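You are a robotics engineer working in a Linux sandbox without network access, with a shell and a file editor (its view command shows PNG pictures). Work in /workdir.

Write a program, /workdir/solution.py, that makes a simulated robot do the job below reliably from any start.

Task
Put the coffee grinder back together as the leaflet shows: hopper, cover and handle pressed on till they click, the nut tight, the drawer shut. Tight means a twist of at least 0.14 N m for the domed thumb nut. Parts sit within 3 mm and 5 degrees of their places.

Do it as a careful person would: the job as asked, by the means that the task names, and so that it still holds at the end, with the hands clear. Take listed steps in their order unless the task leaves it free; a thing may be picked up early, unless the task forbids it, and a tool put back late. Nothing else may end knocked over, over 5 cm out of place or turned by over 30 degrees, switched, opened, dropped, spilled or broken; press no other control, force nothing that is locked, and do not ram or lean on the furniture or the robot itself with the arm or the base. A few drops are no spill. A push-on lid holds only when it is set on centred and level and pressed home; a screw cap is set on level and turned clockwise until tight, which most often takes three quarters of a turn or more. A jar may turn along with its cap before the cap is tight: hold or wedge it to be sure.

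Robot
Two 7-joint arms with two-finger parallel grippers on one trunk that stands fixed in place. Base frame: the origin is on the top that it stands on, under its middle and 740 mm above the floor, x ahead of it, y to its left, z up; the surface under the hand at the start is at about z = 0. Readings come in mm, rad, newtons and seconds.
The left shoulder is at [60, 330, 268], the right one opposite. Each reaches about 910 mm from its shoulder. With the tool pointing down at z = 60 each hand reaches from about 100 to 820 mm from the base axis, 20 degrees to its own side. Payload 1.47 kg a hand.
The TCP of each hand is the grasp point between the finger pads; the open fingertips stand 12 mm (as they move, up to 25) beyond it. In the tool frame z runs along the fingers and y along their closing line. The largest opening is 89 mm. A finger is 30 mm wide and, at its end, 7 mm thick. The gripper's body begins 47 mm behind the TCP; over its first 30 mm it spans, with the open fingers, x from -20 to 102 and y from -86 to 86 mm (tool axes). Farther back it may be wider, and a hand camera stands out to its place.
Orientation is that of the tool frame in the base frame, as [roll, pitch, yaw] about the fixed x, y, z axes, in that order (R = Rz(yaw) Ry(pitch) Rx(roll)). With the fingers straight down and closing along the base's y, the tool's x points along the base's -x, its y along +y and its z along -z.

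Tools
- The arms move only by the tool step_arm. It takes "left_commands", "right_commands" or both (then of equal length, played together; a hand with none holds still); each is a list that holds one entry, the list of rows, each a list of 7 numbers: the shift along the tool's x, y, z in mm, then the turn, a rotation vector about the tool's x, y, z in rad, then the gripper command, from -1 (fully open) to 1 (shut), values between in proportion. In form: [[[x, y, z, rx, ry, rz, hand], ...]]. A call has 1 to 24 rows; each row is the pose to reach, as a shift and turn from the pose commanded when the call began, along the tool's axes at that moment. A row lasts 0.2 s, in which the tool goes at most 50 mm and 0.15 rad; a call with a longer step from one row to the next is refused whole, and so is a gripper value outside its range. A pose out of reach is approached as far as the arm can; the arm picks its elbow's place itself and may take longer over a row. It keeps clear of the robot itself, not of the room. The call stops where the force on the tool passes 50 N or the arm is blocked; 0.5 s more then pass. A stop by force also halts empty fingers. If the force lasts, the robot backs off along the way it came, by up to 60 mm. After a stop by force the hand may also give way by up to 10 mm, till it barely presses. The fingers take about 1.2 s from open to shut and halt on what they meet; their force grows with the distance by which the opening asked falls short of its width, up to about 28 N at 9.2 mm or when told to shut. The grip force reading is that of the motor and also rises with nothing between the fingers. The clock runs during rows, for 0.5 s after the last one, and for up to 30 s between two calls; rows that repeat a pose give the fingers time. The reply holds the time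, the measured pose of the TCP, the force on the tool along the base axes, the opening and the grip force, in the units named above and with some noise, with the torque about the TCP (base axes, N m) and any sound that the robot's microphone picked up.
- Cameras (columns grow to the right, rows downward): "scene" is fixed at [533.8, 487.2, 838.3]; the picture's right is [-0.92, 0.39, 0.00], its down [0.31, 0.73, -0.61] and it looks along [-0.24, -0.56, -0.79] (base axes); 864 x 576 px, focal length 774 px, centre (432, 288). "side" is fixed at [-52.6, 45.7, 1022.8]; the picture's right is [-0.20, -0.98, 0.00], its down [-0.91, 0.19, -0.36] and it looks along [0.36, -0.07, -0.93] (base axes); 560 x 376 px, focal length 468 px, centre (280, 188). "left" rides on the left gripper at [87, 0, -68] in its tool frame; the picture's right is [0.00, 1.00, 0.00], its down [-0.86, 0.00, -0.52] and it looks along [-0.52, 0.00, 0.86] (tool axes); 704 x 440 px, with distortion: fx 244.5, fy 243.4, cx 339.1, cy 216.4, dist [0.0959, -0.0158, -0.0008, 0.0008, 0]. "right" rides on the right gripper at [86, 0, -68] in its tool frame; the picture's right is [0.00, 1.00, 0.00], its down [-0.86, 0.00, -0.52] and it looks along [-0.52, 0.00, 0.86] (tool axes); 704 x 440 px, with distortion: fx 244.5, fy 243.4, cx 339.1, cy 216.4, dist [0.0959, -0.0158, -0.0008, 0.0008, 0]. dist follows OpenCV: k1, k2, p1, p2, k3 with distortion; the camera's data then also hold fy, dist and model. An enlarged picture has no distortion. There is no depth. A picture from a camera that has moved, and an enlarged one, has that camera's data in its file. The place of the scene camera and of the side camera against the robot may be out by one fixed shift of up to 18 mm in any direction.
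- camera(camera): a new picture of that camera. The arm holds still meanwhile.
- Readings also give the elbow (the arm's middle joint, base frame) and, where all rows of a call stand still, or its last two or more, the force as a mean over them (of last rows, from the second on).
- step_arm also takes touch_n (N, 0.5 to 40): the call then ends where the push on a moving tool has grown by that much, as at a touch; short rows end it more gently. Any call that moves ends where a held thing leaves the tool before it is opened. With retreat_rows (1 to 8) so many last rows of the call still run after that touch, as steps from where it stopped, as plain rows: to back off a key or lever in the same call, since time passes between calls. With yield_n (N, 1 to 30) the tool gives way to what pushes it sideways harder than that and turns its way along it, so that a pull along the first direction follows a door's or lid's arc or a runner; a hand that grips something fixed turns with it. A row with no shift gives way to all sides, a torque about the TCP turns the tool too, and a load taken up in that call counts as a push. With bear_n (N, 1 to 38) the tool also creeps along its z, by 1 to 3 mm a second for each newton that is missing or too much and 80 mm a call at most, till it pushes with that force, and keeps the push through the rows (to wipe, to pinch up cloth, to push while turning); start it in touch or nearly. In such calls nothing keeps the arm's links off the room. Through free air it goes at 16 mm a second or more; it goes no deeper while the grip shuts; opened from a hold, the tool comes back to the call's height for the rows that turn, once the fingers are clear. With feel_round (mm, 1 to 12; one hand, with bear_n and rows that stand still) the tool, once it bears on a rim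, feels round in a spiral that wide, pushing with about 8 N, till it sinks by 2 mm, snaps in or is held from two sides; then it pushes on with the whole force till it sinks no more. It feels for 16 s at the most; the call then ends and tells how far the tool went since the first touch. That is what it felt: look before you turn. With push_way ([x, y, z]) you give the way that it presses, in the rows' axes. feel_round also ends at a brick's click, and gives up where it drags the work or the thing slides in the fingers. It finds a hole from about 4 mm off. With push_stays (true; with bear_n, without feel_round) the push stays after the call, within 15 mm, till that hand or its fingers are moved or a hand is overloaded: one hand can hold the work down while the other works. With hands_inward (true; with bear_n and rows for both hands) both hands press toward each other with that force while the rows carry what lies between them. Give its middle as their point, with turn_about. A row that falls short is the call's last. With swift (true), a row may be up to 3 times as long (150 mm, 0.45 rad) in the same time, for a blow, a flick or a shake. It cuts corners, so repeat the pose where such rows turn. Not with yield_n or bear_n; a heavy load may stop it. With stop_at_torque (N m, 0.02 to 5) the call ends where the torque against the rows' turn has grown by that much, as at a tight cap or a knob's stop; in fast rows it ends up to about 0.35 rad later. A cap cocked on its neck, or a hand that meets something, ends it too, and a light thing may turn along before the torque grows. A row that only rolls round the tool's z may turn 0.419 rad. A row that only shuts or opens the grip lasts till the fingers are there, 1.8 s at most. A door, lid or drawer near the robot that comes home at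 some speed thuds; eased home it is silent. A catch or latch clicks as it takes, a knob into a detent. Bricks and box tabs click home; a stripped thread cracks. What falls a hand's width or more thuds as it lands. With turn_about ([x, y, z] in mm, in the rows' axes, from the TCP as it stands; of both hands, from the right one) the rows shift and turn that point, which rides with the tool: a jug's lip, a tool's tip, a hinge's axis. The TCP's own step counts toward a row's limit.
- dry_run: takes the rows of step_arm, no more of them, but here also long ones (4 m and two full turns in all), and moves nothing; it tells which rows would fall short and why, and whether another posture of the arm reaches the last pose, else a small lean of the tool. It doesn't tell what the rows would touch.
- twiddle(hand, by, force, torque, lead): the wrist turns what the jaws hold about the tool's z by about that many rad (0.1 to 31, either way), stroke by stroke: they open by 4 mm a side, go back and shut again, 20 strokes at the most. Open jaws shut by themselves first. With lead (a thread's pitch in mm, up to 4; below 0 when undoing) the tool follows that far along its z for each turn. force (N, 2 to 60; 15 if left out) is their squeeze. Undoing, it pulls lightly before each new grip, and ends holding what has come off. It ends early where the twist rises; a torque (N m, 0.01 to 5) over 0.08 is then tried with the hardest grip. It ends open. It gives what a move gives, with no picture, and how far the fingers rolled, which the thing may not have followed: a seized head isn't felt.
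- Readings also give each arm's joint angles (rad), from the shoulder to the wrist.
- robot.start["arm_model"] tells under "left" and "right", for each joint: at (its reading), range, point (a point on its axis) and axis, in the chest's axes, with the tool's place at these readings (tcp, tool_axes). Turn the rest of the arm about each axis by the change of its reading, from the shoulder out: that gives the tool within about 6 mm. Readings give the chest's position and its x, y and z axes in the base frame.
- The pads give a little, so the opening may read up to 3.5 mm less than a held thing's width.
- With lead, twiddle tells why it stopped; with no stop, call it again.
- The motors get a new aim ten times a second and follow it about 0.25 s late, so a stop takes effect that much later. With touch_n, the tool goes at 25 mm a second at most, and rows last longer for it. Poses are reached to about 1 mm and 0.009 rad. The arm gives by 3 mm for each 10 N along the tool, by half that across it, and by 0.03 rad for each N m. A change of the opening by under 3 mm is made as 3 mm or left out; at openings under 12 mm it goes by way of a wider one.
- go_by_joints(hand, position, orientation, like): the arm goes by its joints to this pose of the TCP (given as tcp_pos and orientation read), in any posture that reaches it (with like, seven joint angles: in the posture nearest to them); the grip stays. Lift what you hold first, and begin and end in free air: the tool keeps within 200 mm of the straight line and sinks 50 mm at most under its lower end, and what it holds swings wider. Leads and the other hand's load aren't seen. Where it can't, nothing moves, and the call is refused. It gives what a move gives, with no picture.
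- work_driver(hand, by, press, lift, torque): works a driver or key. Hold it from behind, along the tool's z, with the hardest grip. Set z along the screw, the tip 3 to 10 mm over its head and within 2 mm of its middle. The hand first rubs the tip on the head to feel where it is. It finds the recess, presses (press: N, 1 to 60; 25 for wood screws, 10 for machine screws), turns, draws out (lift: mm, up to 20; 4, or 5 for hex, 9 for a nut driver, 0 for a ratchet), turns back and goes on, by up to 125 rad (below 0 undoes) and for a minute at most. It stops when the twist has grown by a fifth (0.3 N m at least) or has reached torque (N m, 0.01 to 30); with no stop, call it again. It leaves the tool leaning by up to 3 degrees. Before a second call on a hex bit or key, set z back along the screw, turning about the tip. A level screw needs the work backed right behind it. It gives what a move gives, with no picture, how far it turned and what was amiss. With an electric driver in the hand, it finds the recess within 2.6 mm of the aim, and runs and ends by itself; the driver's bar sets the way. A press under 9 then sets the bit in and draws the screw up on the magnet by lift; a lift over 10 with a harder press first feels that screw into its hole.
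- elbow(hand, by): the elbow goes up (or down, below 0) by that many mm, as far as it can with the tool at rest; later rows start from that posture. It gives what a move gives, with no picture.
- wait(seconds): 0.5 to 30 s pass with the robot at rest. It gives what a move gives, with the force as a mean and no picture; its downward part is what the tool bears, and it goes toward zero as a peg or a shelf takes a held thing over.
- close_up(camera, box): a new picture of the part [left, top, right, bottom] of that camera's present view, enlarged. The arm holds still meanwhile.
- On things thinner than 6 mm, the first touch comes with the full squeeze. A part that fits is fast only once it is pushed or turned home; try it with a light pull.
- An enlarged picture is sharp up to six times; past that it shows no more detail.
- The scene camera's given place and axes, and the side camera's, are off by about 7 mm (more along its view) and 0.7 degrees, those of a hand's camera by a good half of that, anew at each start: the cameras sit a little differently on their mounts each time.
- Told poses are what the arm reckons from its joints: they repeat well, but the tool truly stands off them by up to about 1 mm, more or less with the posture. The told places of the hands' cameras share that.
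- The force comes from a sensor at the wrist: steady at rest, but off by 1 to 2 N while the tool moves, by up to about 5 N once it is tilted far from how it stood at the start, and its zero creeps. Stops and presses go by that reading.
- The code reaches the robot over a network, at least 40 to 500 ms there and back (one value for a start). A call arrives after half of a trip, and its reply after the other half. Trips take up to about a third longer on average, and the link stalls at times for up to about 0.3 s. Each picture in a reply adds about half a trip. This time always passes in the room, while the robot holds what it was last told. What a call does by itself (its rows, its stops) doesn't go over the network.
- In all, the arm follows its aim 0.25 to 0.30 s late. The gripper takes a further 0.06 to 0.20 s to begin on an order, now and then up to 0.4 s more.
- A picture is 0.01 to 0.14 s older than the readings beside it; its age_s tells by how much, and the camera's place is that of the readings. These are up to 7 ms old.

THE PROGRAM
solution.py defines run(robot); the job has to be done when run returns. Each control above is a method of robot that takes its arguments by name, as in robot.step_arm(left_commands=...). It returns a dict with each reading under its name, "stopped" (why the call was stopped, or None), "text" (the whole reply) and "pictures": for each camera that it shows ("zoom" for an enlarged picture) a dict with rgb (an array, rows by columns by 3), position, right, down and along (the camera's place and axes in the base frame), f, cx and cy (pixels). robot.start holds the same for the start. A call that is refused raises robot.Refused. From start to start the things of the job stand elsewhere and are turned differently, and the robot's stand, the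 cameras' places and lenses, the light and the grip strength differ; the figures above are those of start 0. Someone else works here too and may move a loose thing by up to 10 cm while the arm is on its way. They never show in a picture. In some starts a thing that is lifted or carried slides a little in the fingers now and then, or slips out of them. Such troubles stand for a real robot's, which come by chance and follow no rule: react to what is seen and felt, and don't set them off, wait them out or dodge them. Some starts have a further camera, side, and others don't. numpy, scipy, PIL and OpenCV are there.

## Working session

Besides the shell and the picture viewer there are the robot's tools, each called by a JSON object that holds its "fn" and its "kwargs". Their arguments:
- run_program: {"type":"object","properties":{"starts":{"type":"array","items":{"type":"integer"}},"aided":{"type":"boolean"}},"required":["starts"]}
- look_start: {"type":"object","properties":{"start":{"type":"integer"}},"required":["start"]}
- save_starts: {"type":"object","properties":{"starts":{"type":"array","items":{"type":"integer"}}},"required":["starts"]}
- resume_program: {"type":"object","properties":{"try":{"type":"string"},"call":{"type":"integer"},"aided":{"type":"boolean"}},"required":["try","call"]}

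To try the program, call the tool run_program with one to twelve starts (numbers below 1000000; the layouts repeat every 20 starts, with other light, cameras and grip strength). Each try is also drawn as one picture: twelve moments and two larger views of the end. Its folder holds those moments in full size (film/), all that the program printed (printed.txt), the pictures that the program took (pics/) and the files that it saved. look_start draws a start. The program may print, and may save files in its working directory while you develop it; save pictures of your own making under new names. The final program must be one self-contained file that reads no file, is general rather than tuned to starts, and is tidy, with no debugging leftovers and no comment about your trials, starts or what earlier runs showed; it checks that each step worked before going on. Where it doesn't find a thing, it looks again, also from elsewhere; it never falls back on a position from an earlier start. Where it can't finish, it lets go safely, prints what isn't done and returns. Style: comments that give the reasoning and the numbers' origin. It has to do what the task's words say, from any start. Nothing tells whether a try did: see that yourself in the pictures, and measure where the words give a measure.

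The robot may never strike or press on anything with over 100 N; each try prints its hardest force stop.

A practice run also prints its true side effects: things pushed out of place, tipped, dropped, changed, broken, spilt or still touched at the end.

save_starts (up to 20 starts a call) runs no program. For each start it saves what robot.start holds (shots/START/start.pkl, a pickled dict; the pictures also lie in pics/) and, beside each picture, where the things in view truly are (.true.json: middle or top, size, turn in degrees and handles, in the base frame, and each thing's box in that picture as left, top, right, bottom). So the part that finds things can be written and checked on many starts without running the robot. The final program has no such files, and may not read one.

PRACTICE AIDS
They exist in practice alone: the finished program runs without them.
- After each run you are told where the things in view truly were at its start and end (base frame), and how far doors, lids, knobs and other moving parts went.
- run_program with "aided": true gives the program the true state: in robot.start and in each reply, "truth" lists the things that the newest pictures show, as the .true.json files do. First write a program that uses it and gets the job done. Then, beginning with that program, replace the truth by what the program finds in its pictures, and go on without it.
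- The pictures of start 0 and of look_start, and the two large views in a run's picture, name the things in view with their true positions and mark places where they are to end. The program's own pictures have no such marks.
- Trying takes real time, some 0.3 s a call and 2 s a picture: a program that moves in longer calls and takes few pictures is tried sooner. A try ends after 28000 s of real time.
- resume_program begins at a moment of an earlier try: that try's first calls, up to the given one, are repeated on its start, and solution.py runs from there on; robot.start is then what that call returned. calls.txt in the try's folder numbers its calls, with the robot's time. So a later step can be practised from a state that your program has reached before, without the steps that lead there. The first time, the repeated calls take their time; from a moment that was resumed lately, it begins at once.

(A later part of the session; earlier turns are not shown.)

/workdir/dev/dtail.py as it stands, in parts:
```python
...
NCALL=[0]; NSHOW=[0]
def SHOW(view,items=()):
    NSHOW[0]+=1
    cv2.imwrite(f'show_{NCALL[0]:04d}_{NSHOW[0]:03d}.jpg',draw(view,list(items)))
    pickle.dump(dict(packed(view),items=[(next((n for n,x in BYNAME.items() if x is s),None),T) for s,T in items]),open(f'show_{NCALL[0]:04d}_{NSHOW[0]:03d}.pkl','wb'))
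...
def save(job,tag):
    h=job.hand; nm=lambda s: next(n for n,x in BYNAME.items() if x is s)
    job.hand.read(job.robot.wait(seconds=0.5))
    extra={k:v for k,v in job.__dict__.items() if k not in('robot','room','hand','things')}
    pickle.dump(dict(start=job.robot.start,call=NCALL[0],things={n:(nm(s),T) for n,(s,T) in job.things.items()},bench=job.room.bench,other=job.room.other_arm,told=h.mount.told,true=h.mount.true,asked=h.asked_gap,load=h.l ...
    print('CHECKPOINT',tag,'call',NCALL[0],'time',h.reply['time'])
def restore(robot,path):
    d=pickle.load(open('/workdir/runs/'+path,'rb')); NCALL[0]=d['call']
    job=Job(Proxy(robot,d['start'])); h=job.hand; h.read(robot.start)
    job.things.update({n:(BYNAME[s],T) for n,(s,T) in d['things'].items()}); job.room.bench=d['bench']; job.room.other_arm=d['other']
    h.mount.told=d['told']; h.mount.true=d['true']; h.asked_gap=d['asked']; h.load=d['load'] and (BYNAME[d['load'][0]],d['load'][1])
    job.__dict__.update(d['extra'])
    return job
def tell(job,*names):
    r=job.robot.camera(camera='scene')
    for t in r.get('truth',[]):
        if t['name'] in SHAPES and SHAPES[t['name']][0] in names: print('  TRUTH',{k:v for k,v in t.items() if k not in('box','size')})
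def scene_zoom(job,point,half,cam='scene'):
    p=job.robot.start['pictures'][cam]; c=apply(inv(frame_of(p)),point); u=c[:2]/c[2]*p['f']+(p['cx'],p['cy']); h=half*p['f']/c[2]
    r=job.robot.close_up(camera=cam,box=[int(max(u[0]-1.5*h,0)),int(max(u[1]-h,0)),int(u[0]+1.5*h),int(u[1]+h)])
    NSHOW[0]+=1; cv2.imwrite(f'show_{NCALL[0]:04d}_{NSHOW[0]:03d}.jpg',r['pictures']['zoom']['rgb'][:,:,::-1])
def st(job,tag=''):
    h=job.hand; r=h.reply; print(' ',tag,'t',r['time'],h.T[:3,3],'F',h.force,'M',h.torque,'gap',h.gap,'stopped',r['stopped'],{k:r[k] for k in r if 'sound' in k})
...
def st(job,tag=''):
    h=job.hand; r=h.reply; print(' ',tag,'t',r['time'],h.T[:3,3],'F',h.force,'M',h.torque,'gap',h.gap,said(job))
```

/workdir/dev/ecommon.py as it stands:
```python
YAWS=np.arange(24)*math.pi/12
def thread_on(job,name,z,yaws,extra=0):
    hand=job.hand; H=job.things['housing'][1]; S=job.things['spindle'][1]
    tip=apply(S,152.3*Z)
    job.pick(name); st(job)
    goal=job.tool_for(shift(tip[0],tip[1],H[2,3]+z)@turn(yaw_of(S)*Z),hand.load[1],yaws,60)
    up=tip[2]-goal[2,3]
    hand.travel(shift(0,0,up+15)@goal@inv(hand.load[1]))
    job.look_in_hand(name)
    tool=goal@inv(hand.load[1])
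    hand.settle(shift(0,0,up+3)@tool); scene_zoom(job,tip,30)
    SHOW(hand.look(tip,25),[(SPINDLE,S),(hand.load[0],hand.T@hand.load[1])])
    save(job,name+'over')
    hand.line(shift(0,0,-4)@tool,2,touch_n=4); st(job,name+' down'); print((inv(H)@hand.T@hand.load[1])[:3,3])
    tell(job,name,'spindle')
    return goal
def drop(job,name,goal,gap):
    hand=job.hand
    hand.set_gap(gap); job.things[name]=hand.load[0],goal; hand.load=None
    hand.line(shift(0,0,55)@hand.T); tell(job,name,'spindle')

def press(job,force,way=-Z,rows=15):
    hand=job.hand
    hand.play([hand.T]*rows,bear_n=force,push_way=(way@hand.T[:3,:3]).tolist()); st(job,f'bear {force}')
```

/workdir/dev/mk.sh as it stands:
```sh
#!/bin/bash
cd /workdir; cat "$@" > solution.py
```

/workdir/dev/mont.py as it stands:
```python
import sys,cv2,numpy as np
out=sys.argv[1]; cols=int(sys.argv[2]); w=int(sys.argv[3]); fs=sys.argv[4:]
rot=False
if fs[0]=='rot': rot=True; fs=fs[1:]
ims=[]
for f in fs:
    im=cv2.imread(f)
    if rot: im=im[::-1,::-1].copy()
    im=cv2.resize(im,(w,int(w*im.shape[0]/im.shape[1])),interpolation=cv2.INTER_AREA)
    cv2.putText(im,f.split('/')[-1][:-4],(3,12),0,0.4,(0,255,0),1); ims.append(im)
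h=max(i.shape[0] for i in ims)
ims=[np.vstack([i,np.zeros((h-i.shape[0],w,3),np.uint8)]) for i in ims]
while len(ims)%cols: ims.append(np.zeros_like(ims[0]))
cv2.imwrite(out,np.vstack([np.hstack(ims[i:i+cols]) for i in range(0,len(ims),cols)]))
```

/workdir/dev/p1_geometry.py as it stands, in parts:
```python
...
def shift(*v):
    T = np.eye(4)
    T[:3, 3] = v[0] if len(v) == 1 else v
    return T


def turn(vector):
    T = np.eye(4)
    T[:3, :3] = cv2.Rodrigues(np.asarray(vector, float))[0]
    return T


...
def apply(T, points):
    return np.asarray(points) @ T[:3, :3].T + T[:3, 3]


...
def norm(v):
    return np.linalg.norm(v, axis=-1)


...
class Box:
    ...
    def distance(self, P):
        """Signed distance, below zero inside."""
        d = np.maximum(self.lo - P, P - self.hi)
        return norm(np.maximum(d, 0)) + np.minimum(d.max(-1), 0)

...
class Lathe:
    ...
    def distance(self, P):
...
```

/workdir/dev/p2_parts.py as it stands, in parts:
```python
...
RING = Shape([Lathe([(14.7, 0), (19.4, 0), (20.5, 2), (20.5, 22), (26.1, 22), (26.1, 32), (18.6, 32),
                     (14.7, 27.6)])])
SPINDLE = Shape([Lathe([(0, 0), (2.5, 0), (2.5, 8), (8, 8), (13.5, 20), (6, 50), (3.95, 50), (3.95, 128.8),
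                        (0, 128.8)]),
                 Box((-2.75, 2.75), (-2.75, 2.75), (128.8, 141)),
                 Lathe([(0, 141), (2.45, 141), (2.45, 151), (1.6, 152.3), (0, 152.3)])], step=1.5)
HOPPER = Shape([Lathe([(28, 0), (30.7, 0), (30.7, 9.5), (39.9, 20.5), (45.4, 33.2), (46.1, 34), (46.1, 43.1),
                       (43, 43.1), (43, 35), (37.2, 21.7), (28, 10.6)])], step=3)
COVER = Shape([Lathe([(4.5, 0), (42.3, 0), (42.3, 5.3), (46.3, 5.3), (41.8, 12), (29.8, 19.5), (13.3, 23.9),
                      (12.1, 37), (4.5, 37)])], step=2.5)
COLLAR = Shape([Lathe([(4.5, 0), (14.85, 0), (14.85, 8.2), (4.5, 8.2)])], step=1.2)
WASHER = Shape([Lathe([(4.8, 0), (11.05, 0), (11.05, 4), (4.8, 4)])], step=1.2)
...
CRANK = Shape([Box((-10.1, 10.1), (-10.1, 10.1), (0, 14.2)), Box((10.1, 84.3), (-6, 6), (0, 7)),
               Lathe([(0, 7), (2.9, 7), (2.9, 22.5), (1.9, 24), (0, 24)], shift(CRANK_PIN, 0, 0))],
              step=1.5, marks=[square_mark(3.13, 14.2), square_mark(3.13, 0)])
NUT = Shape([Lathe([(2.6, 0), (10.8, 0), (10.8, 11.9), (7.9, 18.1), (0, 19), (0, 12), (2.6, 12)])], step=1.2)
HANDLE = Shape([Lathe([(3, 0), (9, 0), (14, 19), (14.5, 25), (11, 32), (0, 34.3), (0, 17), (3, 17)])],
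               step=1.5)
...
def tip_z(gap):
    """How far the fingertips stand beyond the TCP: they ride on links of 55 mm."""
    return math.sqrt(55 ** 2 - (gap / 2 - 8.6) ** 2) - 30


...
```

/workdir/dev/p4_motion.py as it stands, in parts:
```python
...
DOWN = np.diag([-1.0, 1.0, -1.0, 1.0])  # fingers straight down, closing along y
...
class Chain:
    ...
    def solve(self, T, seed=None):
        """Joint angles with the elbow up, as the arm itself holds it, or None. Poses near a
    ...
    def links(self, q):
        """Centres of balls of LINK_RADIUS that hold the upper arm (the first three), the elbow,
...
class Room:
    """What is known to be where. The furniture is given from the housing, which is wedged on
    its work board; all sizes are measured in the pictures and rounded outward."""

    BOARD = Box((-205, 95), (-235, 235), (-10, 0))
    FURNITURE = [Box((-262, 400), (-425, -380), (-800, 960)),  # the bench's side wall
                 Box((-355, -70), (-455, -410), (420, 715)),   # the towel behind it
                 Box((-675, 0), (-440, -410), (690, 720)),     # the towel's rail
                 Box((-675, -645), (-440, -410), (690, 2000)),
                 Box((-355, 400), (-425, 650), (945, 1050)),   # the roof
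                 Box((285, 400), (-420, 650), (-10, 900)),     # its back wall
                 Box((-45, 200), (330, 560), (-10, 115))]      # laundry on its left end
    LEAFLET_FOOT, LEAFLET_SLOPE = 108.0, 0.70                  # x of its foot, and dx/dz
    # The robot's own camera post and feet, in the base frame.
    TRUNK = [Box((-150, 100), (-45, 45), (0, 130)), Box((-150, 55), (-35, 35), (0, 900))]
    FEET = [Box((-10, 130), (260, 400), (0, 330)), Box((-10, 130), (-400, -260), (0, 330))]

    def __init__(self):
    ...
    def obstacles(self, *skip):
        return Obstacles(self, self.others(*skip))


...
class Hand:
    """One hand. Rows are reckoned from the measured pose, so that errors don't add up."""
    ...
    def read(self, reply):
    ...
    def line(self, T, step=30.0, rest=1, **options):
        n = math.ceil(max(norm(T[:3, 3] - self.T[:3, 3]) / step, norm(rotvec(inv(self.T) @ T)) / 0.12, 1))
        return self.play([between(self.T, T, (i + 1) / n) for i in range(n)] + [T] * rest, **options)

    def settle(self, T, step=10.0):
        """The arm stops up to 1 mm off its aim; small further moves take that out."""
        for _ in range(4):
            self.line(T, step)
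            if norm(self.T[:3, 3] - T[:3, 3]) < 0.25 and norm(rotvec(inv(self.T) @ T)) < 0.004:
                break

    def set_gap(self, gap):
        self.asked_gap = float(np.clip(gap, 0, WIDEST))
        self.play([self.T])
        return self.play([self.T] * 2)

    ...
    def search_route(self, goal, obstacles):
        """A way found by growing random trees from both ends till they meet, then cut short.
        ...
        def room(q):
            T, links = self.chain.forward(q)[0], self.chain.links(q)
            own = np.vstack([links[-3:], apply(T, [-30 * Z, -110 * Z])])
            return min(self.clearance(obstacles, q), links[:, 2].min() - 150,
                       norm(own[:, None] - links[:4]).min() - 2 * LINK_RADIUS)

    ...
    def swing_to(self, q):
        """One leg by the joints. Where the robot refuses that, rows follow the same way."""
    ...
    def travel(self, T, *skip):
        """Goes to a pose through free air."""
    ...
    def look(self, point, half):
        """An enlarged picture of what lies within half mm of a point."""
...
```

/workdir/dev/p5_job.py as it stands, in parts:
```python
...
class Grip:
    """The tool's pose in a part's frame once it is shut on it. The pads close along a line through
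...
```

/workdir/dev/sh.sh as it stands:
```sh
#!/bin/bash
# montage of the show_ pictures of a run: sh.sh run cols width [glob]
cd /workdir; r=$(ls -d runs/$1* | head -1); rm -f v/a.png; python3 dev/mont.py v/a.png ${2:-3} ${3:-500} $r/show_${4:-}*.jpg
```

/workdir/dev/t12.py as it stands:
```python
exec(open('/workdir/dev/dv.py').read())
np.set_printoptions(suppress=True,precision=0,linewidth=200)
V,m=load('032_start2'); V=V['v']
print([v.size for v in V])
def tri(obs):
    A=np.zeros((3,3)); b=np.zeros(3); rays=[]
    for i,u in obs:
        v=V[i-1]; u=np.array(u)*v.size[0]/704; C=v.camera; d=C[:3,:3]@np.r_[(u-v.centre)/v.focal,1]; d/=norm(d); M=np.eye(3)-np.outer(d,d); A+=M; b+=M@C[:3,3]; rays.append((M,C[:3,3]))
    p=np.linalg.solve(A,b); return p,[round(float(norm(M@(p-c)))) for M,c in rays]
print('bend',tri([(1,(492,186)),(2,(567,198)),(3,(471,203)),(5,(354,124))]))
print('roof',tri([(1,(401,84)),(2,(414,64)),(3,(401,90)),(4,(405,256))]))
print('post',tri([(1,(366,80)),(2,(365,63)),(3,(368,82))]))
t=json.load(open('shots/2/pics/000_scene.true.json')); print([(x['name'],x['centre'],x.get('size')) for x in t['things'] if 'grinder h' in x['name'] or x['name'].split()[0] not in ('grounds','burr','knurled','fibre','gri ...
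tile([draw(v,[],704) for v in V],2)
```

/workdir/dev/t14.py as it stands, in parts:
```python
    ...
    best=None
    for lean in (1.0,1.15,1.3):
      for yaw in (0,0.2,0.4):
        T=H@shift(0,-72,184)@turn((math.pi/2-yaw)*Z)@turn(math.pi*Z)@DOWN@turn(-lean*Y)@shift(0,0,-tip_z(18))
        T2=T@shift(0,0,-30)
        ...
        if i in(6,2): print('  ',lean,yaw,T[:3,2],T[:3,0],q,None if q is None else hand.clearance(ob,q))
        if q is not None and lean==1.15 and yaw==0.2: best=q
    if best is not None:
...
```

View /workdir/v/a.png

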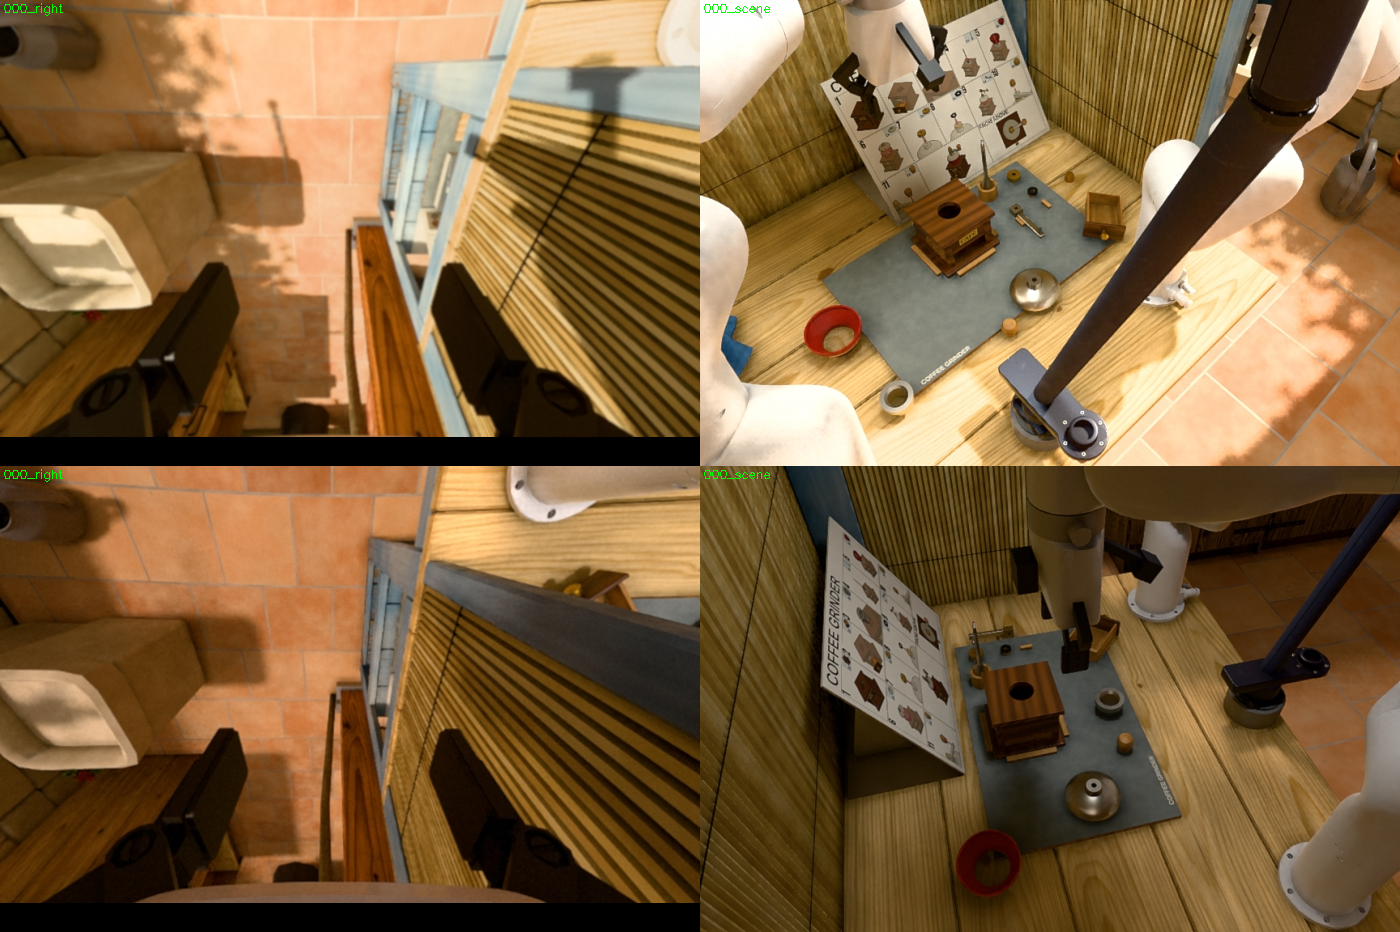

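```bash
cd /workdir; cat >> dev/t12.py <<'E'
print('towel top',tri([(1,(392,184)),(2,(407,195)),(3,(389,198)),(5,(243,108))]))
print('towel low',tri([(1,(390,287)),(2,(404,331)),(3,(386,310)),(5,(249,246))]))
print('pergola',tri([(3,(613,25)),(4,(668,178))]))
print('cabinet corner',tri([(1,(555,274)),(3,(483,274)),(5,(388,205))]))
E
python3 dev/t12.py | tail -4
python3 - <<'E'
s=open('/workdir/dev/p4_motion.py').read()
s=s.replace('''                 Box((-675, 0), (-440, -410), (690, 720)),     # the towel's rail
                 Box((-675, -645), (-440, -410), (690, 2000)),
''','''                 Box((-675, 0), (-440, -410), (690, 1500)),    # the towel's rail and its hanger
                 Box((-1500, -850), (-1500, 650), (0, 1500)),  # the rest of the yard is left alone
                 Box((-1500, 400), (-1500, -820), (0, 1500)),
''')
open('/workdir/dev/p4_motion.py','w').write(s)
s=open('/workdir/dev/t14.py').read()
s=s.replace("@turn(math.pi*Z)@DOWN@turn(-lean*Y)","@turn(math.pi*Z)@DOWN@turn(lean*Y)")
s=s.replace("turn((math.pi/2-yaw)*Z)@turn(math.pi*Z)@DOWN@turn(lean*Y)","turn((math.pi/2-yaw)*Z)@DOWN@turn(-lean*Y)")
s=s.replace("(1.0,1.15,1.3)","(0.85,1.0,1.15)").replace("lean==1.15 and yaw==0.2","lean==1.0 and yaw==0.2")
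open('/workdir/dev/t14.py','w').write(s)
E
python3 dev/t14.py
```

```text
towel top (array([  77., -480.,  716.]), [3, 1, 1, 1])
towel low (array([  81., -487.,  440.]), [1, 2, 4, 3])
pergola (array([-918., -312., 1353.]), [53, 53])
cabinet corner (array([-1306., -1094.,   257.]), [24, 17, 29])
6 [370.0, -105.0, 58.0] start clearance 8.95701923840221
   0.85 0 [ 0.    0.75 -0.66] [-0.   -0.66 -0.75] [-0.35 -0.43  0.15  2.6   0.91  1.36  0.95] 13.216374178581134
   0.85 0.2 [ 0.15  0.74 -0.66] [-0.13 -0.65 -0.75] [-0.35 -0.62  0.15  2.75  1.01  1.26  1.09] 17.71371496846143
   0.85 0.4 [ 0.29  0.69 -0.66] [-0.26 -0.61 -0.75] [-0.29 -0.82  0.15  2.89  1.08  1.14  1.27] 30
   1.0 0 [ 0.    0.84 -0.54] [-0.   -0.54 -0.84] [-0.45 -0.34  0.15  2.61  0.99  1.44  0.81] -13.985376325607717
   1.0 0.2 [ 0.17  0.82 -0.54] [-0.11 -0.53 -0.84] [-0.46 -0.54  0.15  2.77  1.1   1.36  0.91] -9.00341360193164
   1.0 0.4 [ 0.33  0.78 -0.54] [-0.21 -0.5  -0.84] [-0.42 -0.78  0.15  2.93  1.22  1.25  1.07] 6.045604552079112
   1.15 0 [ 0.    0.91 -0.41] [-0.   -0.41 -0.91] [-0.52 -0.22  0.15  2.6   1.04  1.52  0.69] -35.45736976294751
   1.15 0.2 [ 0.18  0.89 -0.41] [-0.08 -0.4  -0.91] [-0.55 -0.42  0.15  2.78  1.17  1.46  0.75] -30.086845119418456
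   1.15 0.4 [ 0.36  0.84 -0.41] [-0.16 -0.38 -0.91] [-0.53 -0.68  0.15  2.96  1.31  1.37  0.87] -13.757683678125886
route 3 0.26821231842041016
2 [420.0, -55.0, 58.0] start clearance -1.203885165491414
   0.85 0 [ 0.    0.75 -0.66] [-0.   -0.66 -0.75] [-0.16 -0.27  0.15  2.48  0.99  1.19  1.04] 13.25626224786157
   0.85 0.2 [ 0.15  0.74 -0.66] [-0.13 -0.65 -0.75] [-0.11 -0.42  0.15  2.62  1.1   1.05  1.15] 17.743952599674856
   0.85 0.4 [ 0.29  0.69 -0.66] [-0.26 -0.61 -0.75] [-0.01 -0.57  0.15  2.75  1.19  0.86  1.31] 30
   1.0 0 [ 0.    0.84 -0.54] [-0.   -0.54 -0.84] [-0.24 -0.2   0.15  2.49  1.1   1.29  0.89] -13.959922302793075
   1.0 0.2 [ 0.17  0.82 -0.54] [-0.11 -0.53 -0.84] [-0.21 -0.37  0.15  2.66  1.24  1.15  0.97] -9.061612979491997
   1.0 0.4 [ 0.33  0.78 -0.54] [-0.21 -0.5  -0.84] [-0.11 -0.55  0.15  2.8   1.39  0.97  1.08] 6.086851454645455
   1.15 0 [ 0.    0.91 -0.41] [-0.   -0.41 -0.91] [-0.31 -0.11  0.15  2.5   1.18  1.38  0.75] -35.522444511306844
   1.15 0.2 [ 0.18  0.89 -0.41] [-0.08 -0.4  -0.91] [-0.29 -0.29  0.15  2.68  1.34  1.26  0.8 ] -29.98453383421861
   1.15 0.4 [ 0.36  0.84 -0.41] [-0.16 -0.38 -0.91] [-0.21 -0.48  0.15  2.84  1.53  1.1   0.87] -13.721274198908873
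route 14 6.121401309967041
      [ 0.31 -1.46 -0.58  1.8  -0.62  1.71 -2.62] [ 116. -670.  526.] [-204. -446.  344.]
      [ 0.01 -1.5  -0.75  1.85 -0.3   1.79 -2.19] [  46. -629.  479.] [-229. -369.  327.]
      [-0.29 -1.54 -0.92  1.9   0.01  1.87 -1.77] [ -17. -569.  465.] [-231. -286.  310.]
      [-0.6  -1.57 -1.08  1.95  0.33  1.95 -1.34] [ -80. -499.  477.] [-209. -204.  291.]
      [-0.52 -1.74 -0.93  2.16  1.08  2.45 -1.59] [-143. -272.  513.] [-216. -221.  250.]
      [-0.44 -1.9  -0.77  2.38  1.83  2.95 -1.84] [-279. -238.  394.] [-217. -239.  208.]
      [-0.43 -1.67 -0.35  2.65  1.42  2.29 -1.04] [   6. -141.  526.] [-217. -223.  289.]
      [-0.45 -1.57 -0.15  2.72  1.64  1.95 -0.56] [ 120. -122.  573.] [-207. -209.  319.]
      [-0.09 -1.33 -0.08  2.26  0.74  1.83 -0.86] [ 154. -185.  520.] [-211. -311.  389.]
      [ 0.28 -1.08 -0.01  1.8  -0.15  1.72 -1.16] [ 214. -332.  622.] [-165. -396.  451.]
      [ 0.13 -0.7  -0.02  2.01  0.34  1.95 -0.4 ] [ 254. -225.  451.] [ -88. -351.  525.]
      [-0.02 -0.32 -0.04  2.22  0.84  2.17  0.37] [ 251. -159.  398.] [  16. -331.  562.]
      [-0.03 -0.29 -0.02  2.23  0.88  2.19  0.45] [ 252. -152.  397.] [  25. -330.  564.]
      [-0.21 -0.37  0.15  2.66  1.24  1.15  0.97] [ 411. -173.  224.] [   5. -311.  560.]
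9 [370.0, -105.0, 58.0] start clearance -57.86759677860539
route 10 3.486819267272949
      [ 0.59 -1.   -1.3   1.73  2.22 -1.09 -0.39] [ 169. -813.  283.] [-110. -504.  438.]
      [ 0.23 -1.19 -1.09  1.77  2.11 -0.66 -0.26] [  68. -896.  405.] [-185. -436.  398.]
      [-0.12 -1.39 -0.88  1.81  2.   -0.22 -0.14] [-127. -856.  592.] [-225. -337.  354.]
      [-0.47 -1.58 -0.67  1.86  1.88  0.22 -0.01] [-307. -614.  760.] [-216. -225.  305.]
      [-0.44 -1.54 -0.25  1.96  2.16  0.1   0.35] [-110. -466.  864.] [-209. -218.  327.]
      [-0.4  -1.5   0.17  2.06  2.43 -0.01  0.72] [  86. -289.  849.] [-202. -208.  339.]
      [-0.16 -1.14  0.23  1.91  1.99 -0.    0.74] [ 202. -279.  893.] [-180. -280.  437.]
      [ 0.09 -0.78  0.28  1.76  1.56  0.01  0.75] [ 324. -196.  904.] [-110. -331.  512.]
      [-0.18 -0.66  0.22  2.26  1.33  0.68  0.83] [ 511. -203.  546.] [ -74. -293.  531.]
      [-0.46 -0.54  0.15  2.77  1.1   1.36  0.91] [ 361. -222.  224.] [ -31. -276.  546.]
5 [420.0, -55.0, 58.0] start clearance -2.301045708088054
route 13 4.433082342147827
15 [420.0, -55.0, 58.0] start clearance 7.5099559837536844
route 14 4.153233289718628
4 [420.0, -155.0, 58.0] start clearance 30
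route 4 0.18673443794250488
12 [370.0, -55.0, 58.0] start clearance 30
route 3 0.4954695701599121
0 [420.0, -55.0, 58.0] start clearance 1.3897090930185527
route 3 0.2527949810028076
```

```bash
cd /workdir; cat > dev/e19.py <<'E'
def arm_balls(hand):
    return np.vstack([hand.chain.links(hand.q), apply(hand.T, [-40 * Z, -120 * Z])])
def run(robot):
    job=restore(robot,'030_start6/ck_nutdown.pkl'); hand=job.hand; NCALL[0]=446; hand.load=None
    H=job.things['housing'][1]
    hand.asked_gap=0; hand.line(shift(0,0,25)@hand.T); hand.set_gap(34)
    N=H@shift(-0.5,0.2,199); job.things['nut']=NUT,N
    G=Grip(11.9*Z,Y,21.6,9,0).pose
    tool=N@turn(math.pi/2*Z)@G
    if tool[1,0]<0: tool=N@turn(-math.pi/2*Z)@G
    print(tool,hand.chain.solve(tool))
    hand.travel(shift(0,120,120)@tool)
    right=Hand(job.robot,'right',job.room); right.read(hand.reply); job.room.other_arm=arm_balls(hand)
    T=H@shift(0,-75,182)@turn((math.pi/2-0.45)*Z)@DOWN@turn(-1.0*Y)@shift(0,0,-tip_z(22))
    far=shift(0,0,45)@T
    q=right.chain.solve(far); right.set_gap(50); way=right.search_route(q,job.room.obstacles()); print(len(way))
    for q in way: right.swing_to(q); print(right.q,q)
    right.settle(T); right.set_gap(22); print(right.q,right.force); scene_zoom(job,apply(H,(0,0,200)),120)
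    job.room.other_arm=np.zeros((0,3))
    hand.travel(shift(0,0,40)@tool); SHOW(hand.look(apply(H,(0,-50,190)),80),[job.things['crank']]); hand.settle(tool); print(hand.q)
    tell(job,'nut','crank','spindle'); save(job,'held')
    for by in (1,2.4,20,20,12):
        hand.read(job.robot.twiddle(hand='left',by=by,force=15,torque=0.2,lead=0.8)); st(job,'twiddle'); print(hand.q,hand.reply['right_ft_force'],[k for k in hand.reply if k[:4] not in('left','righ')]); tell(job,'nut','crank','spindle')
        scene_zoom(job,apply(H,(0,0,200)),120)
    save(job,'tight')
E
dev/mk.sh dev/p[1-5]*.py dev/dtail.py dev/ecommon.py dev/e19.py
```

```text
(no output)
```

{"fn": "resume_program", "kwargs": {"try": "030_start6", "call": 446, "aided": true}}

```text
start 6: the program ran to its end; ended at 641 s after 41 calls; force stops 0; side effects: box grinder crank is still touched; picture: runs/033_start6/film.png
truly, at the start (base frame, mm): grounds drawer middle [256.0, -319.0, 29.0], turned 98.0 degrees; burr ring middle [173.0, 72.0, 26.0], turned 12.0 degrees; burr spindle middle [425.0, -230.0, 86.0], turned -90.0 degrees; knurled collar middle [425.0, -300.0, 20.0], turned -90.0 degrees; fibre washer middle [365.0, -300.0, 20.0], turned -90.0 degrees; grinder crank middle [397.0, -364.0, 12.0], turned -169.0 degrees; bean hopper middle [425.0, 26.0, 32.0], turned 165.0 degrees; hopper cover middle [293.0, 65.0, 29.0], turned -90.0 degrees; domed thumb nut middle [370.0, -230.0, 20.0], turned -90.0 degrees; crank handle middle [236.0, 163.0, 17.0], turned 17.0 degrees; grinder housing middle [370.0, -105.0, 58.0], turned -90.0 degrees; blue hand towel middle [158.0, -537.0, 585.0], its own corners [[285.0, -536.0, 433.0], [48.0, -529.0, 444.0], [23.0, -540.0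, 456.0], [293.0, -547.0, 461.0]], 6% lying open; coffee grinder leaflet middle [586.0, -257.0, 133.0], turned -91.0 degrees; coffee grinder work board middle [315.0, -105.0, 21.0], turned -90.0 degrees
truly, at the end (base frame, mm): grounds drawer middle [353.0, -103.0, 39.0], turned -90.0 degrees; burr ring middle [370.0, -103.0, 99.0], turned 2.0 degrees; knurled collar middle [364.0, -123.0, 187.0], turned -35.0 degrees; fibre washer middle [364.0, -124.0, 194.0], turned -118.0 degrees; grinder crank middle [364.0, -164.0, 195.0], turned -87.0 degrees; bean hopper middle [368.0, -111.0, 133.0], turned -63.0 degrees; hopper cover middle [366.0, -118.0, 165.0], turned -116.0 degrees; domed thumb nut middle [361.0, -132.0, 223.0], turned 139.0 degrees; crank handle middle [236.0, 163.0, 17.0], turned 17.0 degrees; grinder housing middle [370.0, -104.0, 58.0], turned -90.0 degrees; coffee grinder work board middle [315.0, -105.0, 21.0], turned -90.0 degrees; coffee grinder leaflet middle [586.0, -257.0, 133.0], turned -91.0 degrees
TRUTH {'name': 'domed thumb nut', 'centre': [372.0, -130.0, 223.0], 'yaw': 124.0, 'tilt': 11, 'foot_top_z': [210.0, 235.0]}
  twiddle t 631.8 [ 369.4 -102.7  238.5] F [ 0.5 -0.1  0.3] M [0.08 0.02 0.03] gap 12.7 fingers rolled: 2.409 | strokes: 2
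[ 0.593  0.209  0.391  1.77  -0.086  1.171  0.183] [0.5, -3.4, 1.8] ['stopped', 'text', 'time', 'chest position', 'chest axes', 'fingers rolled', 'strokes', 'truth', 'pictures']
  TRUTH {'name': 'grinder crank', 'centre': [365.0, -164.0, 195.0], 'yaw': -87.0, 'tilt': 20, 'foot_top_z': [167.0, 223.0]}
  TRUTH {'name': 'domed thumb nut', 'centre': [361.0, -133.0, 222.0], 'yaw': 141.0, 'tilt': 14, 'foot_top_z': [210.0, 235.0]}
  twiddle t 634.5 [ 369.8 -102.9  238.4] F [ 0.  -0.3 -0.6] M [ 0.06 -0.01  0.02] gap 0.0 fingers rolled: 0.0 | strokes: 0 | stopped: the jaws are shut, and hold nothing
[ 0.593  0.211  0.391  1.768 -0.086  1.171  0.183] [0.4, -3.2, 2.0] ['stopped', 'text', 'time', 'chest position', 'chest axes', 'fingers rolled', 'strokes', 'truth', 'pictures']
  TRUTH {'name': 'grinder crank', 'centre': [364.0, -164.0, 195.0], 'yaw': -87.0, 'tilt': 21, 'foot_top_z': [167.0, 223.0]}
  TRUTH {'name': 'domed thumb nut', 'centre': [361.0, -132.0, 223.0], 'yaw': 140.0, 'tilt': 13, 'foot_top_z': [210.0, 235.0]}
  twiddle t 637.0 [ 369.8 -102.9  238.3] F [ 0.1 -0.5 -0.5] M [0.09 0.01 0.02] gap 0.0 fingers rolled: 0.0 | strokes: 0 | stopped: the jaws are shut, and hold nothing
[ 0.593  0.211  0.391  1.768 -0.086  1.171  0.183] [0.5, -3.3, 2.2] ['stopped', 'text', 'time', 'chest position', 'chest axes', 'fingers rolled', 'strokes', 'truth', 'pictures']
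  TRUTH {'name': 'grinder crank', 'centre': [364.0, -164.0, 195.0], 'yaw': -87.0, 'tilt': 21, 'foot_top_z': [167.0, 223.0]}
  TRUTH {'name': 'domed thumb nut', 'centre': [361.0, -132.0, 223.0], 'yaw': 140.0, 'tilt': 13, 'foot_top_z': [210.0, 235.0]}
  twiddle t 639.4 [ 369.8 -102.9  238.4] F [ 0.2 -0.5 -0.7] M [0.09 0.02 0.02] gap 0.0 fingers rolled: 0.0 | strokes: 0 | stopped: the jaws are shut, and hold nothing
[ 0.593  0.211  0.391  1.768 -0.086  1.171  0.183] [0.5, -3.1, 2.1] ['stopped', 'text', 'time', 'chest position', 'chest axes', 'fingers rolled', 'strokes', 'truth', 'pictures']
  TRUTH {'name': 'grinder crank', 'centre': [364.0, -164.0, 195.0], 'yaw': -87.0, 'tilt': 21, 'foot_top_z': [167.0, 223.0]}
  TRUTH {'name': 'domed thumb nut', 'centre': [361.0, -132.0, 223.0], 'yaw': 140.0, 'tilt': 13, 'foot_top_z': [210.0, 235.0]}
CHECKPOINT tight call 487 time 640.8
```

```bash
cd /workdir; head -42 runs/033_start6/printed.txt | cut -c1-260; dev/sh.sh 033 3 500
```

```text
[[  -0.006    1.       0.     370.33 ]
 [   1.       0.006    0.    -103.999]
 [   0.       0.      -1.     237.965]
 [   0.       0.       0.       1.   ]] [ 0.814  0.209  0.15   1.756 -0.034  1.179  2.55 ]
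4
[-0.834 -0.515  0.454  1.478  0.564  2.129  2.491] [-0.863 -0.523  0.463  1.479  0.577  2.137  2.477]
[-0.653 -0.628  0.351  1.957  0.796  1.805  2.065] [-0.669 -0.632  0.358  1.957  0.802  1.81   2.063]
[-0.459 -0.738  0.244  2.436  1.023  1.475  1.651] [-0.476 -0.741  0.254  2.434  1.026  1.483  1.648]
[-0.262 -0.85   0.134  2.915  1.244  1.141  1.236] [-0.282 -0.85   0.15   2.911  1.25   1.156  1.233]
[-0.237 -0.737  0.148  2.967  1.351  1.059  1.072] [ 0.3 -3.1  4. ]
[ 0.785  0.204  0.18   1.765 -0.038  1.171  2.552]
  TRUTH {'name': 'grinder crank', 'centre': [367.0, -157.0, 197.0], 'yaw': -86.0, 'tilt': 16, 'foot_top_z': [173.0, 222.0]}
  TRUTH {'name': 'domed thumb nut', 'centre': [365.0, -123.0, 223.0], 'yaw': 77.0, 'tilt': 8, 'foot_top_z': [212.0, 234.0]}
CHECKPOINT held call 471 time 620.7
  twiddle t 623.8 [ 369.8 -102.8  238.2] F [ 0.  -0.2 -0.5] M [ 0.05 -0.02  0.02] gap 0.0 fingers rolled: 0.0 | strokes: 0 | stopped: the grip shut on nothing
[ 0.785  0.201  0.18   1.768 -0.038  1.171  2.552] [0.5, -3.2, 1.7] ['stopped', 'text', 'time', 'chest position', 'chest axes', 'fingers rolled', 'strokes', 'truth', 'pictures']
  TRUTH {'name': 'grinder crank', 'centre': [370.0, -163.0, 196.0], 'yaw': -92.0, 'tilt': 18, 'foot_top_z': [170.0, 223.0]}
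  TRUTH {'name': 'domed thumb nut', 'centre': [372.0, -130.0, 223.0], 'yaw': 124.0, 'tilt': 11, 'foot_top_z': [210.0, 235.0]}
  twiddle t 631.8 [ 369.4 -102.7  238.5] F [ 0.5 -0.1  0.3] M [0.08 0.02 0.03] gap 12.7 fingers rolled: 2.409 | strokes: 2
[ 0.593  0.209  0.391  1.77  -0.086  1.171  0.183] [0.5, -3.4, 1.8] ['stopped', 'text', 'time', 'chest position', 'chest axes', 'fingers rolled', 'strokes', 'truth', 'pictures']
  TRUTH {'name': 'grinder crank', 'centre': [365.0, -164.0, 195.0], 'yaw': -87.0, 'tilt': 20, 'foot_top_z': [167.0, 223.0]}
  TRUTH {'name': 'domed thumb nut', 'centre': [361.0, -133.0, 222.0], 'yaw': 141.0, 'tilt': 14, 'foot_top_z': [210.0, 235.0]}
  twiddle t 634.5 [ 369.8 -102.9  238.4] F [ 0.  -0.3 -0.6] M [ 0.06 -0.01  0.02] gap 0.0 fingers rolled: 0.0 | strokes: 0 | stopped: the jaws are shut, and hold nothing
[ 0.593  0.211  0.391  1.768 -0.086  1.171  0.183] [0.4, -3.2, 2.0] ['stopped', 'text', 'time', 'chest position', 'chest axes', 'fingers rolled', 'strokes', 'truth', 'pictures']
  TRUTH {'name': 'grinder crank', 'centre': [364.0, -164.0, 195.0], 'yaw': -87.0, 'tilt': 21, 'foot_top_z': [167.0, 223.0]}
  TRUTH {'name': 'domed thumb nut', 'centre': [361.0, -132.0, 223.0], 'yaw': 140.0, 'tilt': 13, 'foot_top_z': [210.0, 235.0]}
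  twiddle t 637.0 [ 369.8 -102.9  238.3] F [ 0.1 -0.5 -0.5] M [0.09 0.01 0.02] gap 0.0 fingers rolled: 0.0 | strokes: 0 | stopped: the jaws are shut, and hold nothing
[ 0.593  0.211  0.391  1.768 -0.086  1.171  0.183] [0.5, -3.3, 2.2] ['stopped', 'text', 'time', 'chest position', 'chest axes', 'fingers rolled', 'strokes', 'truth', 'pictures']
  TRUTH {'name': 'grinder crank', 'centre': [364.0, -164.0, 195.0], 'yaw': -87.0, 'tilt': 21, 'foot_top_z': [167.0, 223.0]}
  TRUTH {'name': 'domed thumb nut', 'centre': [361.0, -132.0, 223.0], 'yaw': 140.0, 'tilt': 13, 'foot_top_z': [210.0, 235.0]}
  twiddle t 639.4 [ 369.8 -102.9  238.4] F [ 0.2 -0.5 -0.7] M [0.09 0.02 0.02] gap 0.0 fingers rolled: 0.0 | strokes: 0 | stopped: the jaws are shut, and hold nothing
[ 0.593  0.211  0.391  1.768 -0.086  1.171  0.183] [0.5, -3.1, 2.1] ['stopped', 'text', 'time', 'chest position', 'chest axes', 'fingers rolled', 'strokes', 'truth', 'pictures']
  TRUTH {'name': 'grinder crank', 'centre': [364.0, -164.0, 195.0], 'yaw': -87.0, 'tilt': 21, 'foot_top_z': [167.0, 223.0]}
  TRUTH {'name': 'domed thumb nut', 'centre': [361.0, -132.0, 223.0], 'yaw': 140.0, 'tilt': 13, 'foot_top_z': [210.0, 235.0]}
CHECKPOINT tight call 487 time 640.8
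```

View /workdir/v/a.png

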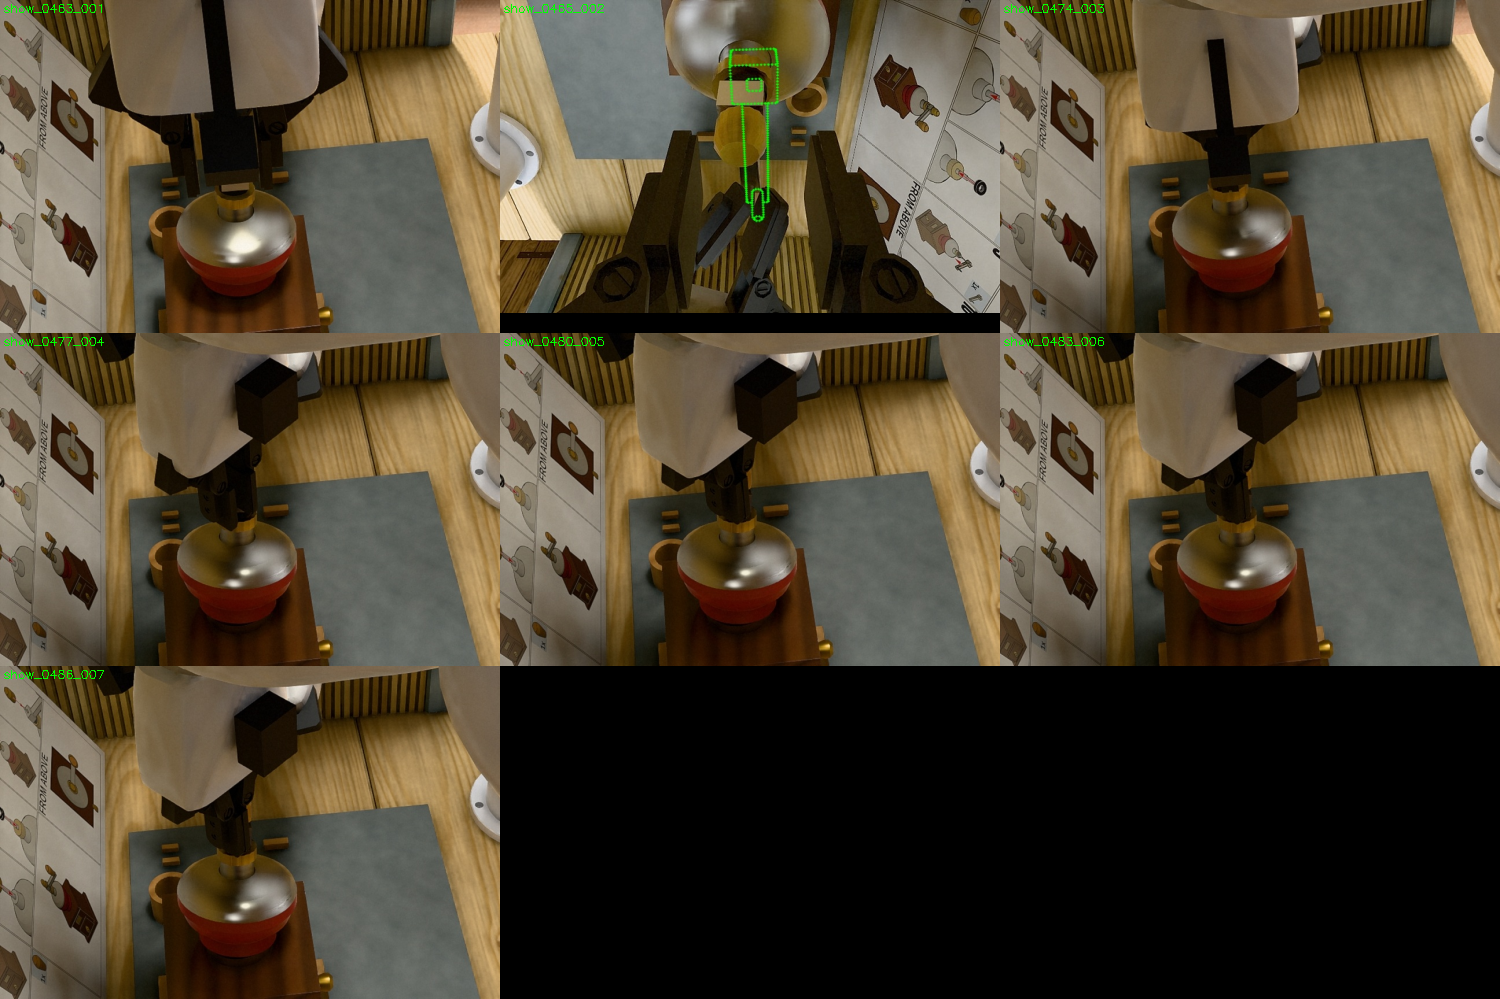

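```bash
cd /workdir; for f in e5 e6 e8; do echo "## $f"; cat dev/$f.py; done; python3 - <<'E'
exec(open('/workdir/dev/dv.py').read())
from scipy.spatial import ConvexHull
np.set_printoptions(suppress=True,precision=2,linewidth=200)
rng=np.random.default_rng(0)
for n in 'DRAWER RING SPINDLE HOPPER COVER COLLAR WASHER CRANK NUT HANDLE'.split():
    s=globals()[n]; P=rng.uniform(s.cloud.min(0),s.cloud.max(0),(40000,3)); c=P[s.distance(P)<0].mean(0)
    if n not in('DRAWER','CRANK'):
        c[:2]=0; a=np.radians(np.arange(-2,183)); D=np.c_[np.sin(a),0*a,-np.cos(a)]
        q=np.c_[norm(s.cloud[:,:2]),s.cloud[:,2]-c[2]]; h=(np.abs(D[:,:1])*q[:,0]+D[:,2:]*q[:,1]).max(1)
        print(n,c,[(i-2,round(h[i],1)) for i in range(1,len(h)-1) if h[i]<h[i-1] and h[i]<=h[i+1]])
    else:
        H=ConvexHull(s.cloud); out=[]
        for e in H.equations:
            h=-(e[:3]@c+e[3]); f=c+h*e[:3]
            if (H.equations[:,:3]@f+H.equations[:,3]).max()<0.01 and all(e[:3]@o[0]<0.995 for o in out): out.append((e[:3],h))
        print(n,c,out)
E
```

```text
## e5
def run(robot):
    job=Job(Proxy(robot,robot.start)); hand=job.hand
    job.things.update(truth(robot.start)); job.room.bench=shift(job.things['housing'][1][:3,3].round())
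    job.things['fixtures']=FIXTURES,job.room.bench
    job.things.setdefault('nut',(NUT,shift(370,-230,10)))
    job.park_right()
    views=job.calibrate(); st(job,'cal')
    H=job.things['housing'][1]
    SHOW(views[-1],[(HOUSING,H)])
    save(job,'cal')
    job.pick('drawer',lambda g: job.hand.chain.solve(H@shift(-140,0,10)@g.pose) is not None and (H@g.pose)[0,0]<0)
    st(job)
    save(job,'drawerheld')
    goal=H@shift(-52,0,9)
    tool=lambda x: goal@shift(x,0,0)@inv(hand.load[1])
    hand.travel(shift(0,0,25)@tool(-112))
    job.look_in_hand('drawer')
    hand.settle(tool(-105)); st(job,'front')
    SHOW(hand.look(apply(H,(-55,0,25)),70),[(HOUSING,H),(DRAWER,hand.T@hand.load[1])])
    obs=job.room.obstacles()
    x=-100
    while obs.to_hand(tool(x+2),hand.gap+14,ground=False)>4: x+=2
    print('in to',x)
    hand.line(tool(x),8,touch_n=8); st(job,'in'); print(hand.reply['text'])
    D=hand.T@hand.load[1]; hand.set_gap(85); hand.load=None; job.things['drawer']=DRAWER,D
    hand.line(shift(-15,0,50)@hand.T); tell(job,'drawer','housing')
    save(job,'drawerhalf')
## e6
YAWS=np.arange(24)*math.pi/12
def run(robot):
    job=restore(robot,'009_start6/ck_drawer.pkl'); hand=job.hand
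    H=job.things['housing'][1]
    push=lambda x: H@shift(x,0,28)@DOWN@turn(-0.25*Y)@shift(15,0,-tip_z(30))
    print('room',job.room.obstacles('drawer').to_hand(push(-56),30))
    hand.travel(shift(0,0,40)@push(-100)); hand.set_gap(30)
    hand.line(push(-90))
    hand.line(push(-54),4,touch_n=5); st(job,'pushed'); print(apply(inv(H)@hand.T,(-15,0,tip_z(30))), hand.reply['text'].split('0.0, 1.0]]')[-1])
    hand.line(shift(-25,0,0)@hand.T); hand.line(shift(0,0,50)@hand.T)
    job.things['drawer']=DRAWER,H@shift(-52,0,10)
    tell(job,'drawer','housing')
    H,s=fit(HOUSING,H,job.views_of(apply(H,(0,0,70)),80,200,2),freedom_of([X,Y,0.5*Z],[0.01*Z]),4,job.room.others('housing')); print('housing',desc(H),s); job.things['housing']=HOUSING,H
    save(job,'drawer')
    job.pick('ring'); st(job)
    goal=job.tool_for(H@shift(0,0,73),hand.load[1],YAWS,60)
    hand.travel(shift(0,0,45)@goal@inv(hand.load[1]))
    job.look_in_hand('ring')
    tool=goal@inv(hand.load[1])
    hand.settle(shift(0,0,26)@tool); scene_zoom(job,apply(H,(0,0,105)),40)
    hand.line(shift(0,0,-3)@tool,3,touch_n=5); st(job,'ring down'); print((inv(H)@hand.T@hand.load[1])[:3,3], hand.reply['text'][-200:])
    hand.set_gap(66); hand.load=None; job.things['ring']=RING,goal
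    hand.line(shift(0,0,40)@hand.T); tell(job,'ring','housing')
    save(job,'ring')
    job.pick('spindle'); st(job)
    hand.line(shift(0,0,20)@hand.T)
    scene_zoom(job,apply(hand.T@hand.load[1],(0,0,25)),40)
    goal=job.tool_for(H@shift(0,0,53),hand.load[1],YAWS[::6],80)
    hand.travel(shift(0,0,75)@goal@inv(hand.load[1]))
    job.look_in_hand('spindle')
    tool=goal@inv(hand.load[1])
    hand.settle(shift(0,0,56)@tool); scene_zoom(job,apply(H,(0,0,125)),40)
    SHOW(hand.look(apply(H,(0,0,115)),30),[(SPINDLE,hand.T@hand.load[1]),job.things['ring']])
    save(job,'spindleover')
    hand.line(shift(0,0,-10)@tool,3,touch_n=5); st(job,'spindle down'); print((inv(H)@hand.T@hand.load[1])[:3,3], hand.reply['text'][-200:])
    tell(job,'spindle','ring')
    S=hand.T@hand.load[1]
    hand.set_gap(24); hand.load=None; job.things['spindle']=SPINDLE,S
    hand.line(shift(0,0,70)@hand.T); tell(job,'spindle','ring','housing')
    scene_zoom(job,apply(H,(0,0,150)),80)
    save(job,'spindle')
## e8
YAWS=np.arange(24)*math.pi/12
def run(robot):
    job=restore(robot,'011_start6/ck_spindle.pkl'); hand=job.hand
    H=job.things['housing'][1]
    job.see_spindle()
    job.pick('hopper'); st(job)
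    scene_zoom(job,apply(hand.T@hand.load[1],(0,0,25)),60)
    goal=job.tool_for(H@shift(0,0,95),hand.load[1],YAWS,130)
    hand.travel(shift(0,0,128)@goal@inv(hand.load[1]))
    job.look_in_hand('hopper')
    hand.line(shift(0,0,30)@goal@inv(hand.load[1]),15)
    job.look_in_hand('hopper')
    tool=goal@inv(hand.load[1])
    hand.settle(shift(0,0,14)@tool); scene_zoom(job,apply(H,(0,0,125)),60)
    save(job,'hopperover')
    hand.line(shift(0,0,-4)@tool,2,touch_n=3); st(job,'hopper down'); print((inv(H)@hand.T@hand.load[1])[:3,3], said(job))
    tell(job,'hopper')
    S=hand.T@hand.load[1]
    hand.set_gap(16); hand.load=None; job.things['hopper']=HOPPER,S
    hand.line(hand.T@shift(0,0,-25)); tell(job,'spindle','hopper','housing')
    scene_zoom(job,apply(H,(0,0,125)),60)
    save(job,'hopperset')
DRAWER [37.11 -0.71 13.37] [(array([-0.89,  0.45, -0.  ]), np.float64(56.788812288375645)), (array([ 1., -0., -0.]), np.float64(55.891773807173074)), (array([ 0.06, -1.  , -0.  ]), np.float64(36.91569745769252)), (array([-0., -0., -1.]), np.float64(13.371912867067275)), (array([0.06, 1.  , 0.  ]), np.float64(38.33266698481069)), (array([ 0.03, -0.  ,  1.  ]), np.float64(23.418866112683617)), (array([-0.89, -0.45, -0.  ]), np.float64(56.14538662215773))]
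RING [ 0.    0.   18.93] [(0, np.float64(18.9)), (74, np.float64(24.4)), (180, np.float64(13.1))]
SPINDLE [ 0.    0.   42.35] [(0, np.float64(42.3)), (94, np.float64(11.9)), (180, np.float64(110.0))]
HOPPER [ 0.    0.   24.08] [(0, np.float64(24.1)), (65, np.float64(38.0)), (180, np.float64(19.0))]
COVER [ 0.   0.  10.7] [(0, np.float64(10.7)), (140, np.float64(27.9)), (180, np.float64(26.3))]
COLLAR [0.   0.   4.11] [(0, np.float64(4.1)), (90, np.float64(14.8)), (180, np.float64(4.1))]
WASHER [0.   0.   1.98] [(0, np.float64(2.0)), (90, np.float64(11.0)), (180, np.float64(2.0))]
CRANK [25.92  0.03  5.61] [(array([-1., -0., -0.]), np.float64(36.02201269267065)), (array([1., 0., 0.]), np.float64(58.37798730732935)), (array([ 0.06, -1.  ,  0.  ]), np.float64(9.239276782748682)), (array([-0., -0., -1.]), np.float64(5.614530591576043)), (array([0.06, 1.  , 0.  ]), np.float64(9.184094918833804)), (array([-0.12,  0.  ,  0.99]), np.float64(12.671387392362623))]
NUT [0.   0.   8.65] [(0, np.float64(8.6)), (90, np.float64(10.8)), (115, np.float64(11.2)), (174, np.float64(10.3))]
HANDLE [ 0.    0.   18.21] [(0, np.float64(18.2)), (76, np.float64(13.4)), (116, np.float64(16.0)), (168, np.float64(15.8))]
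```

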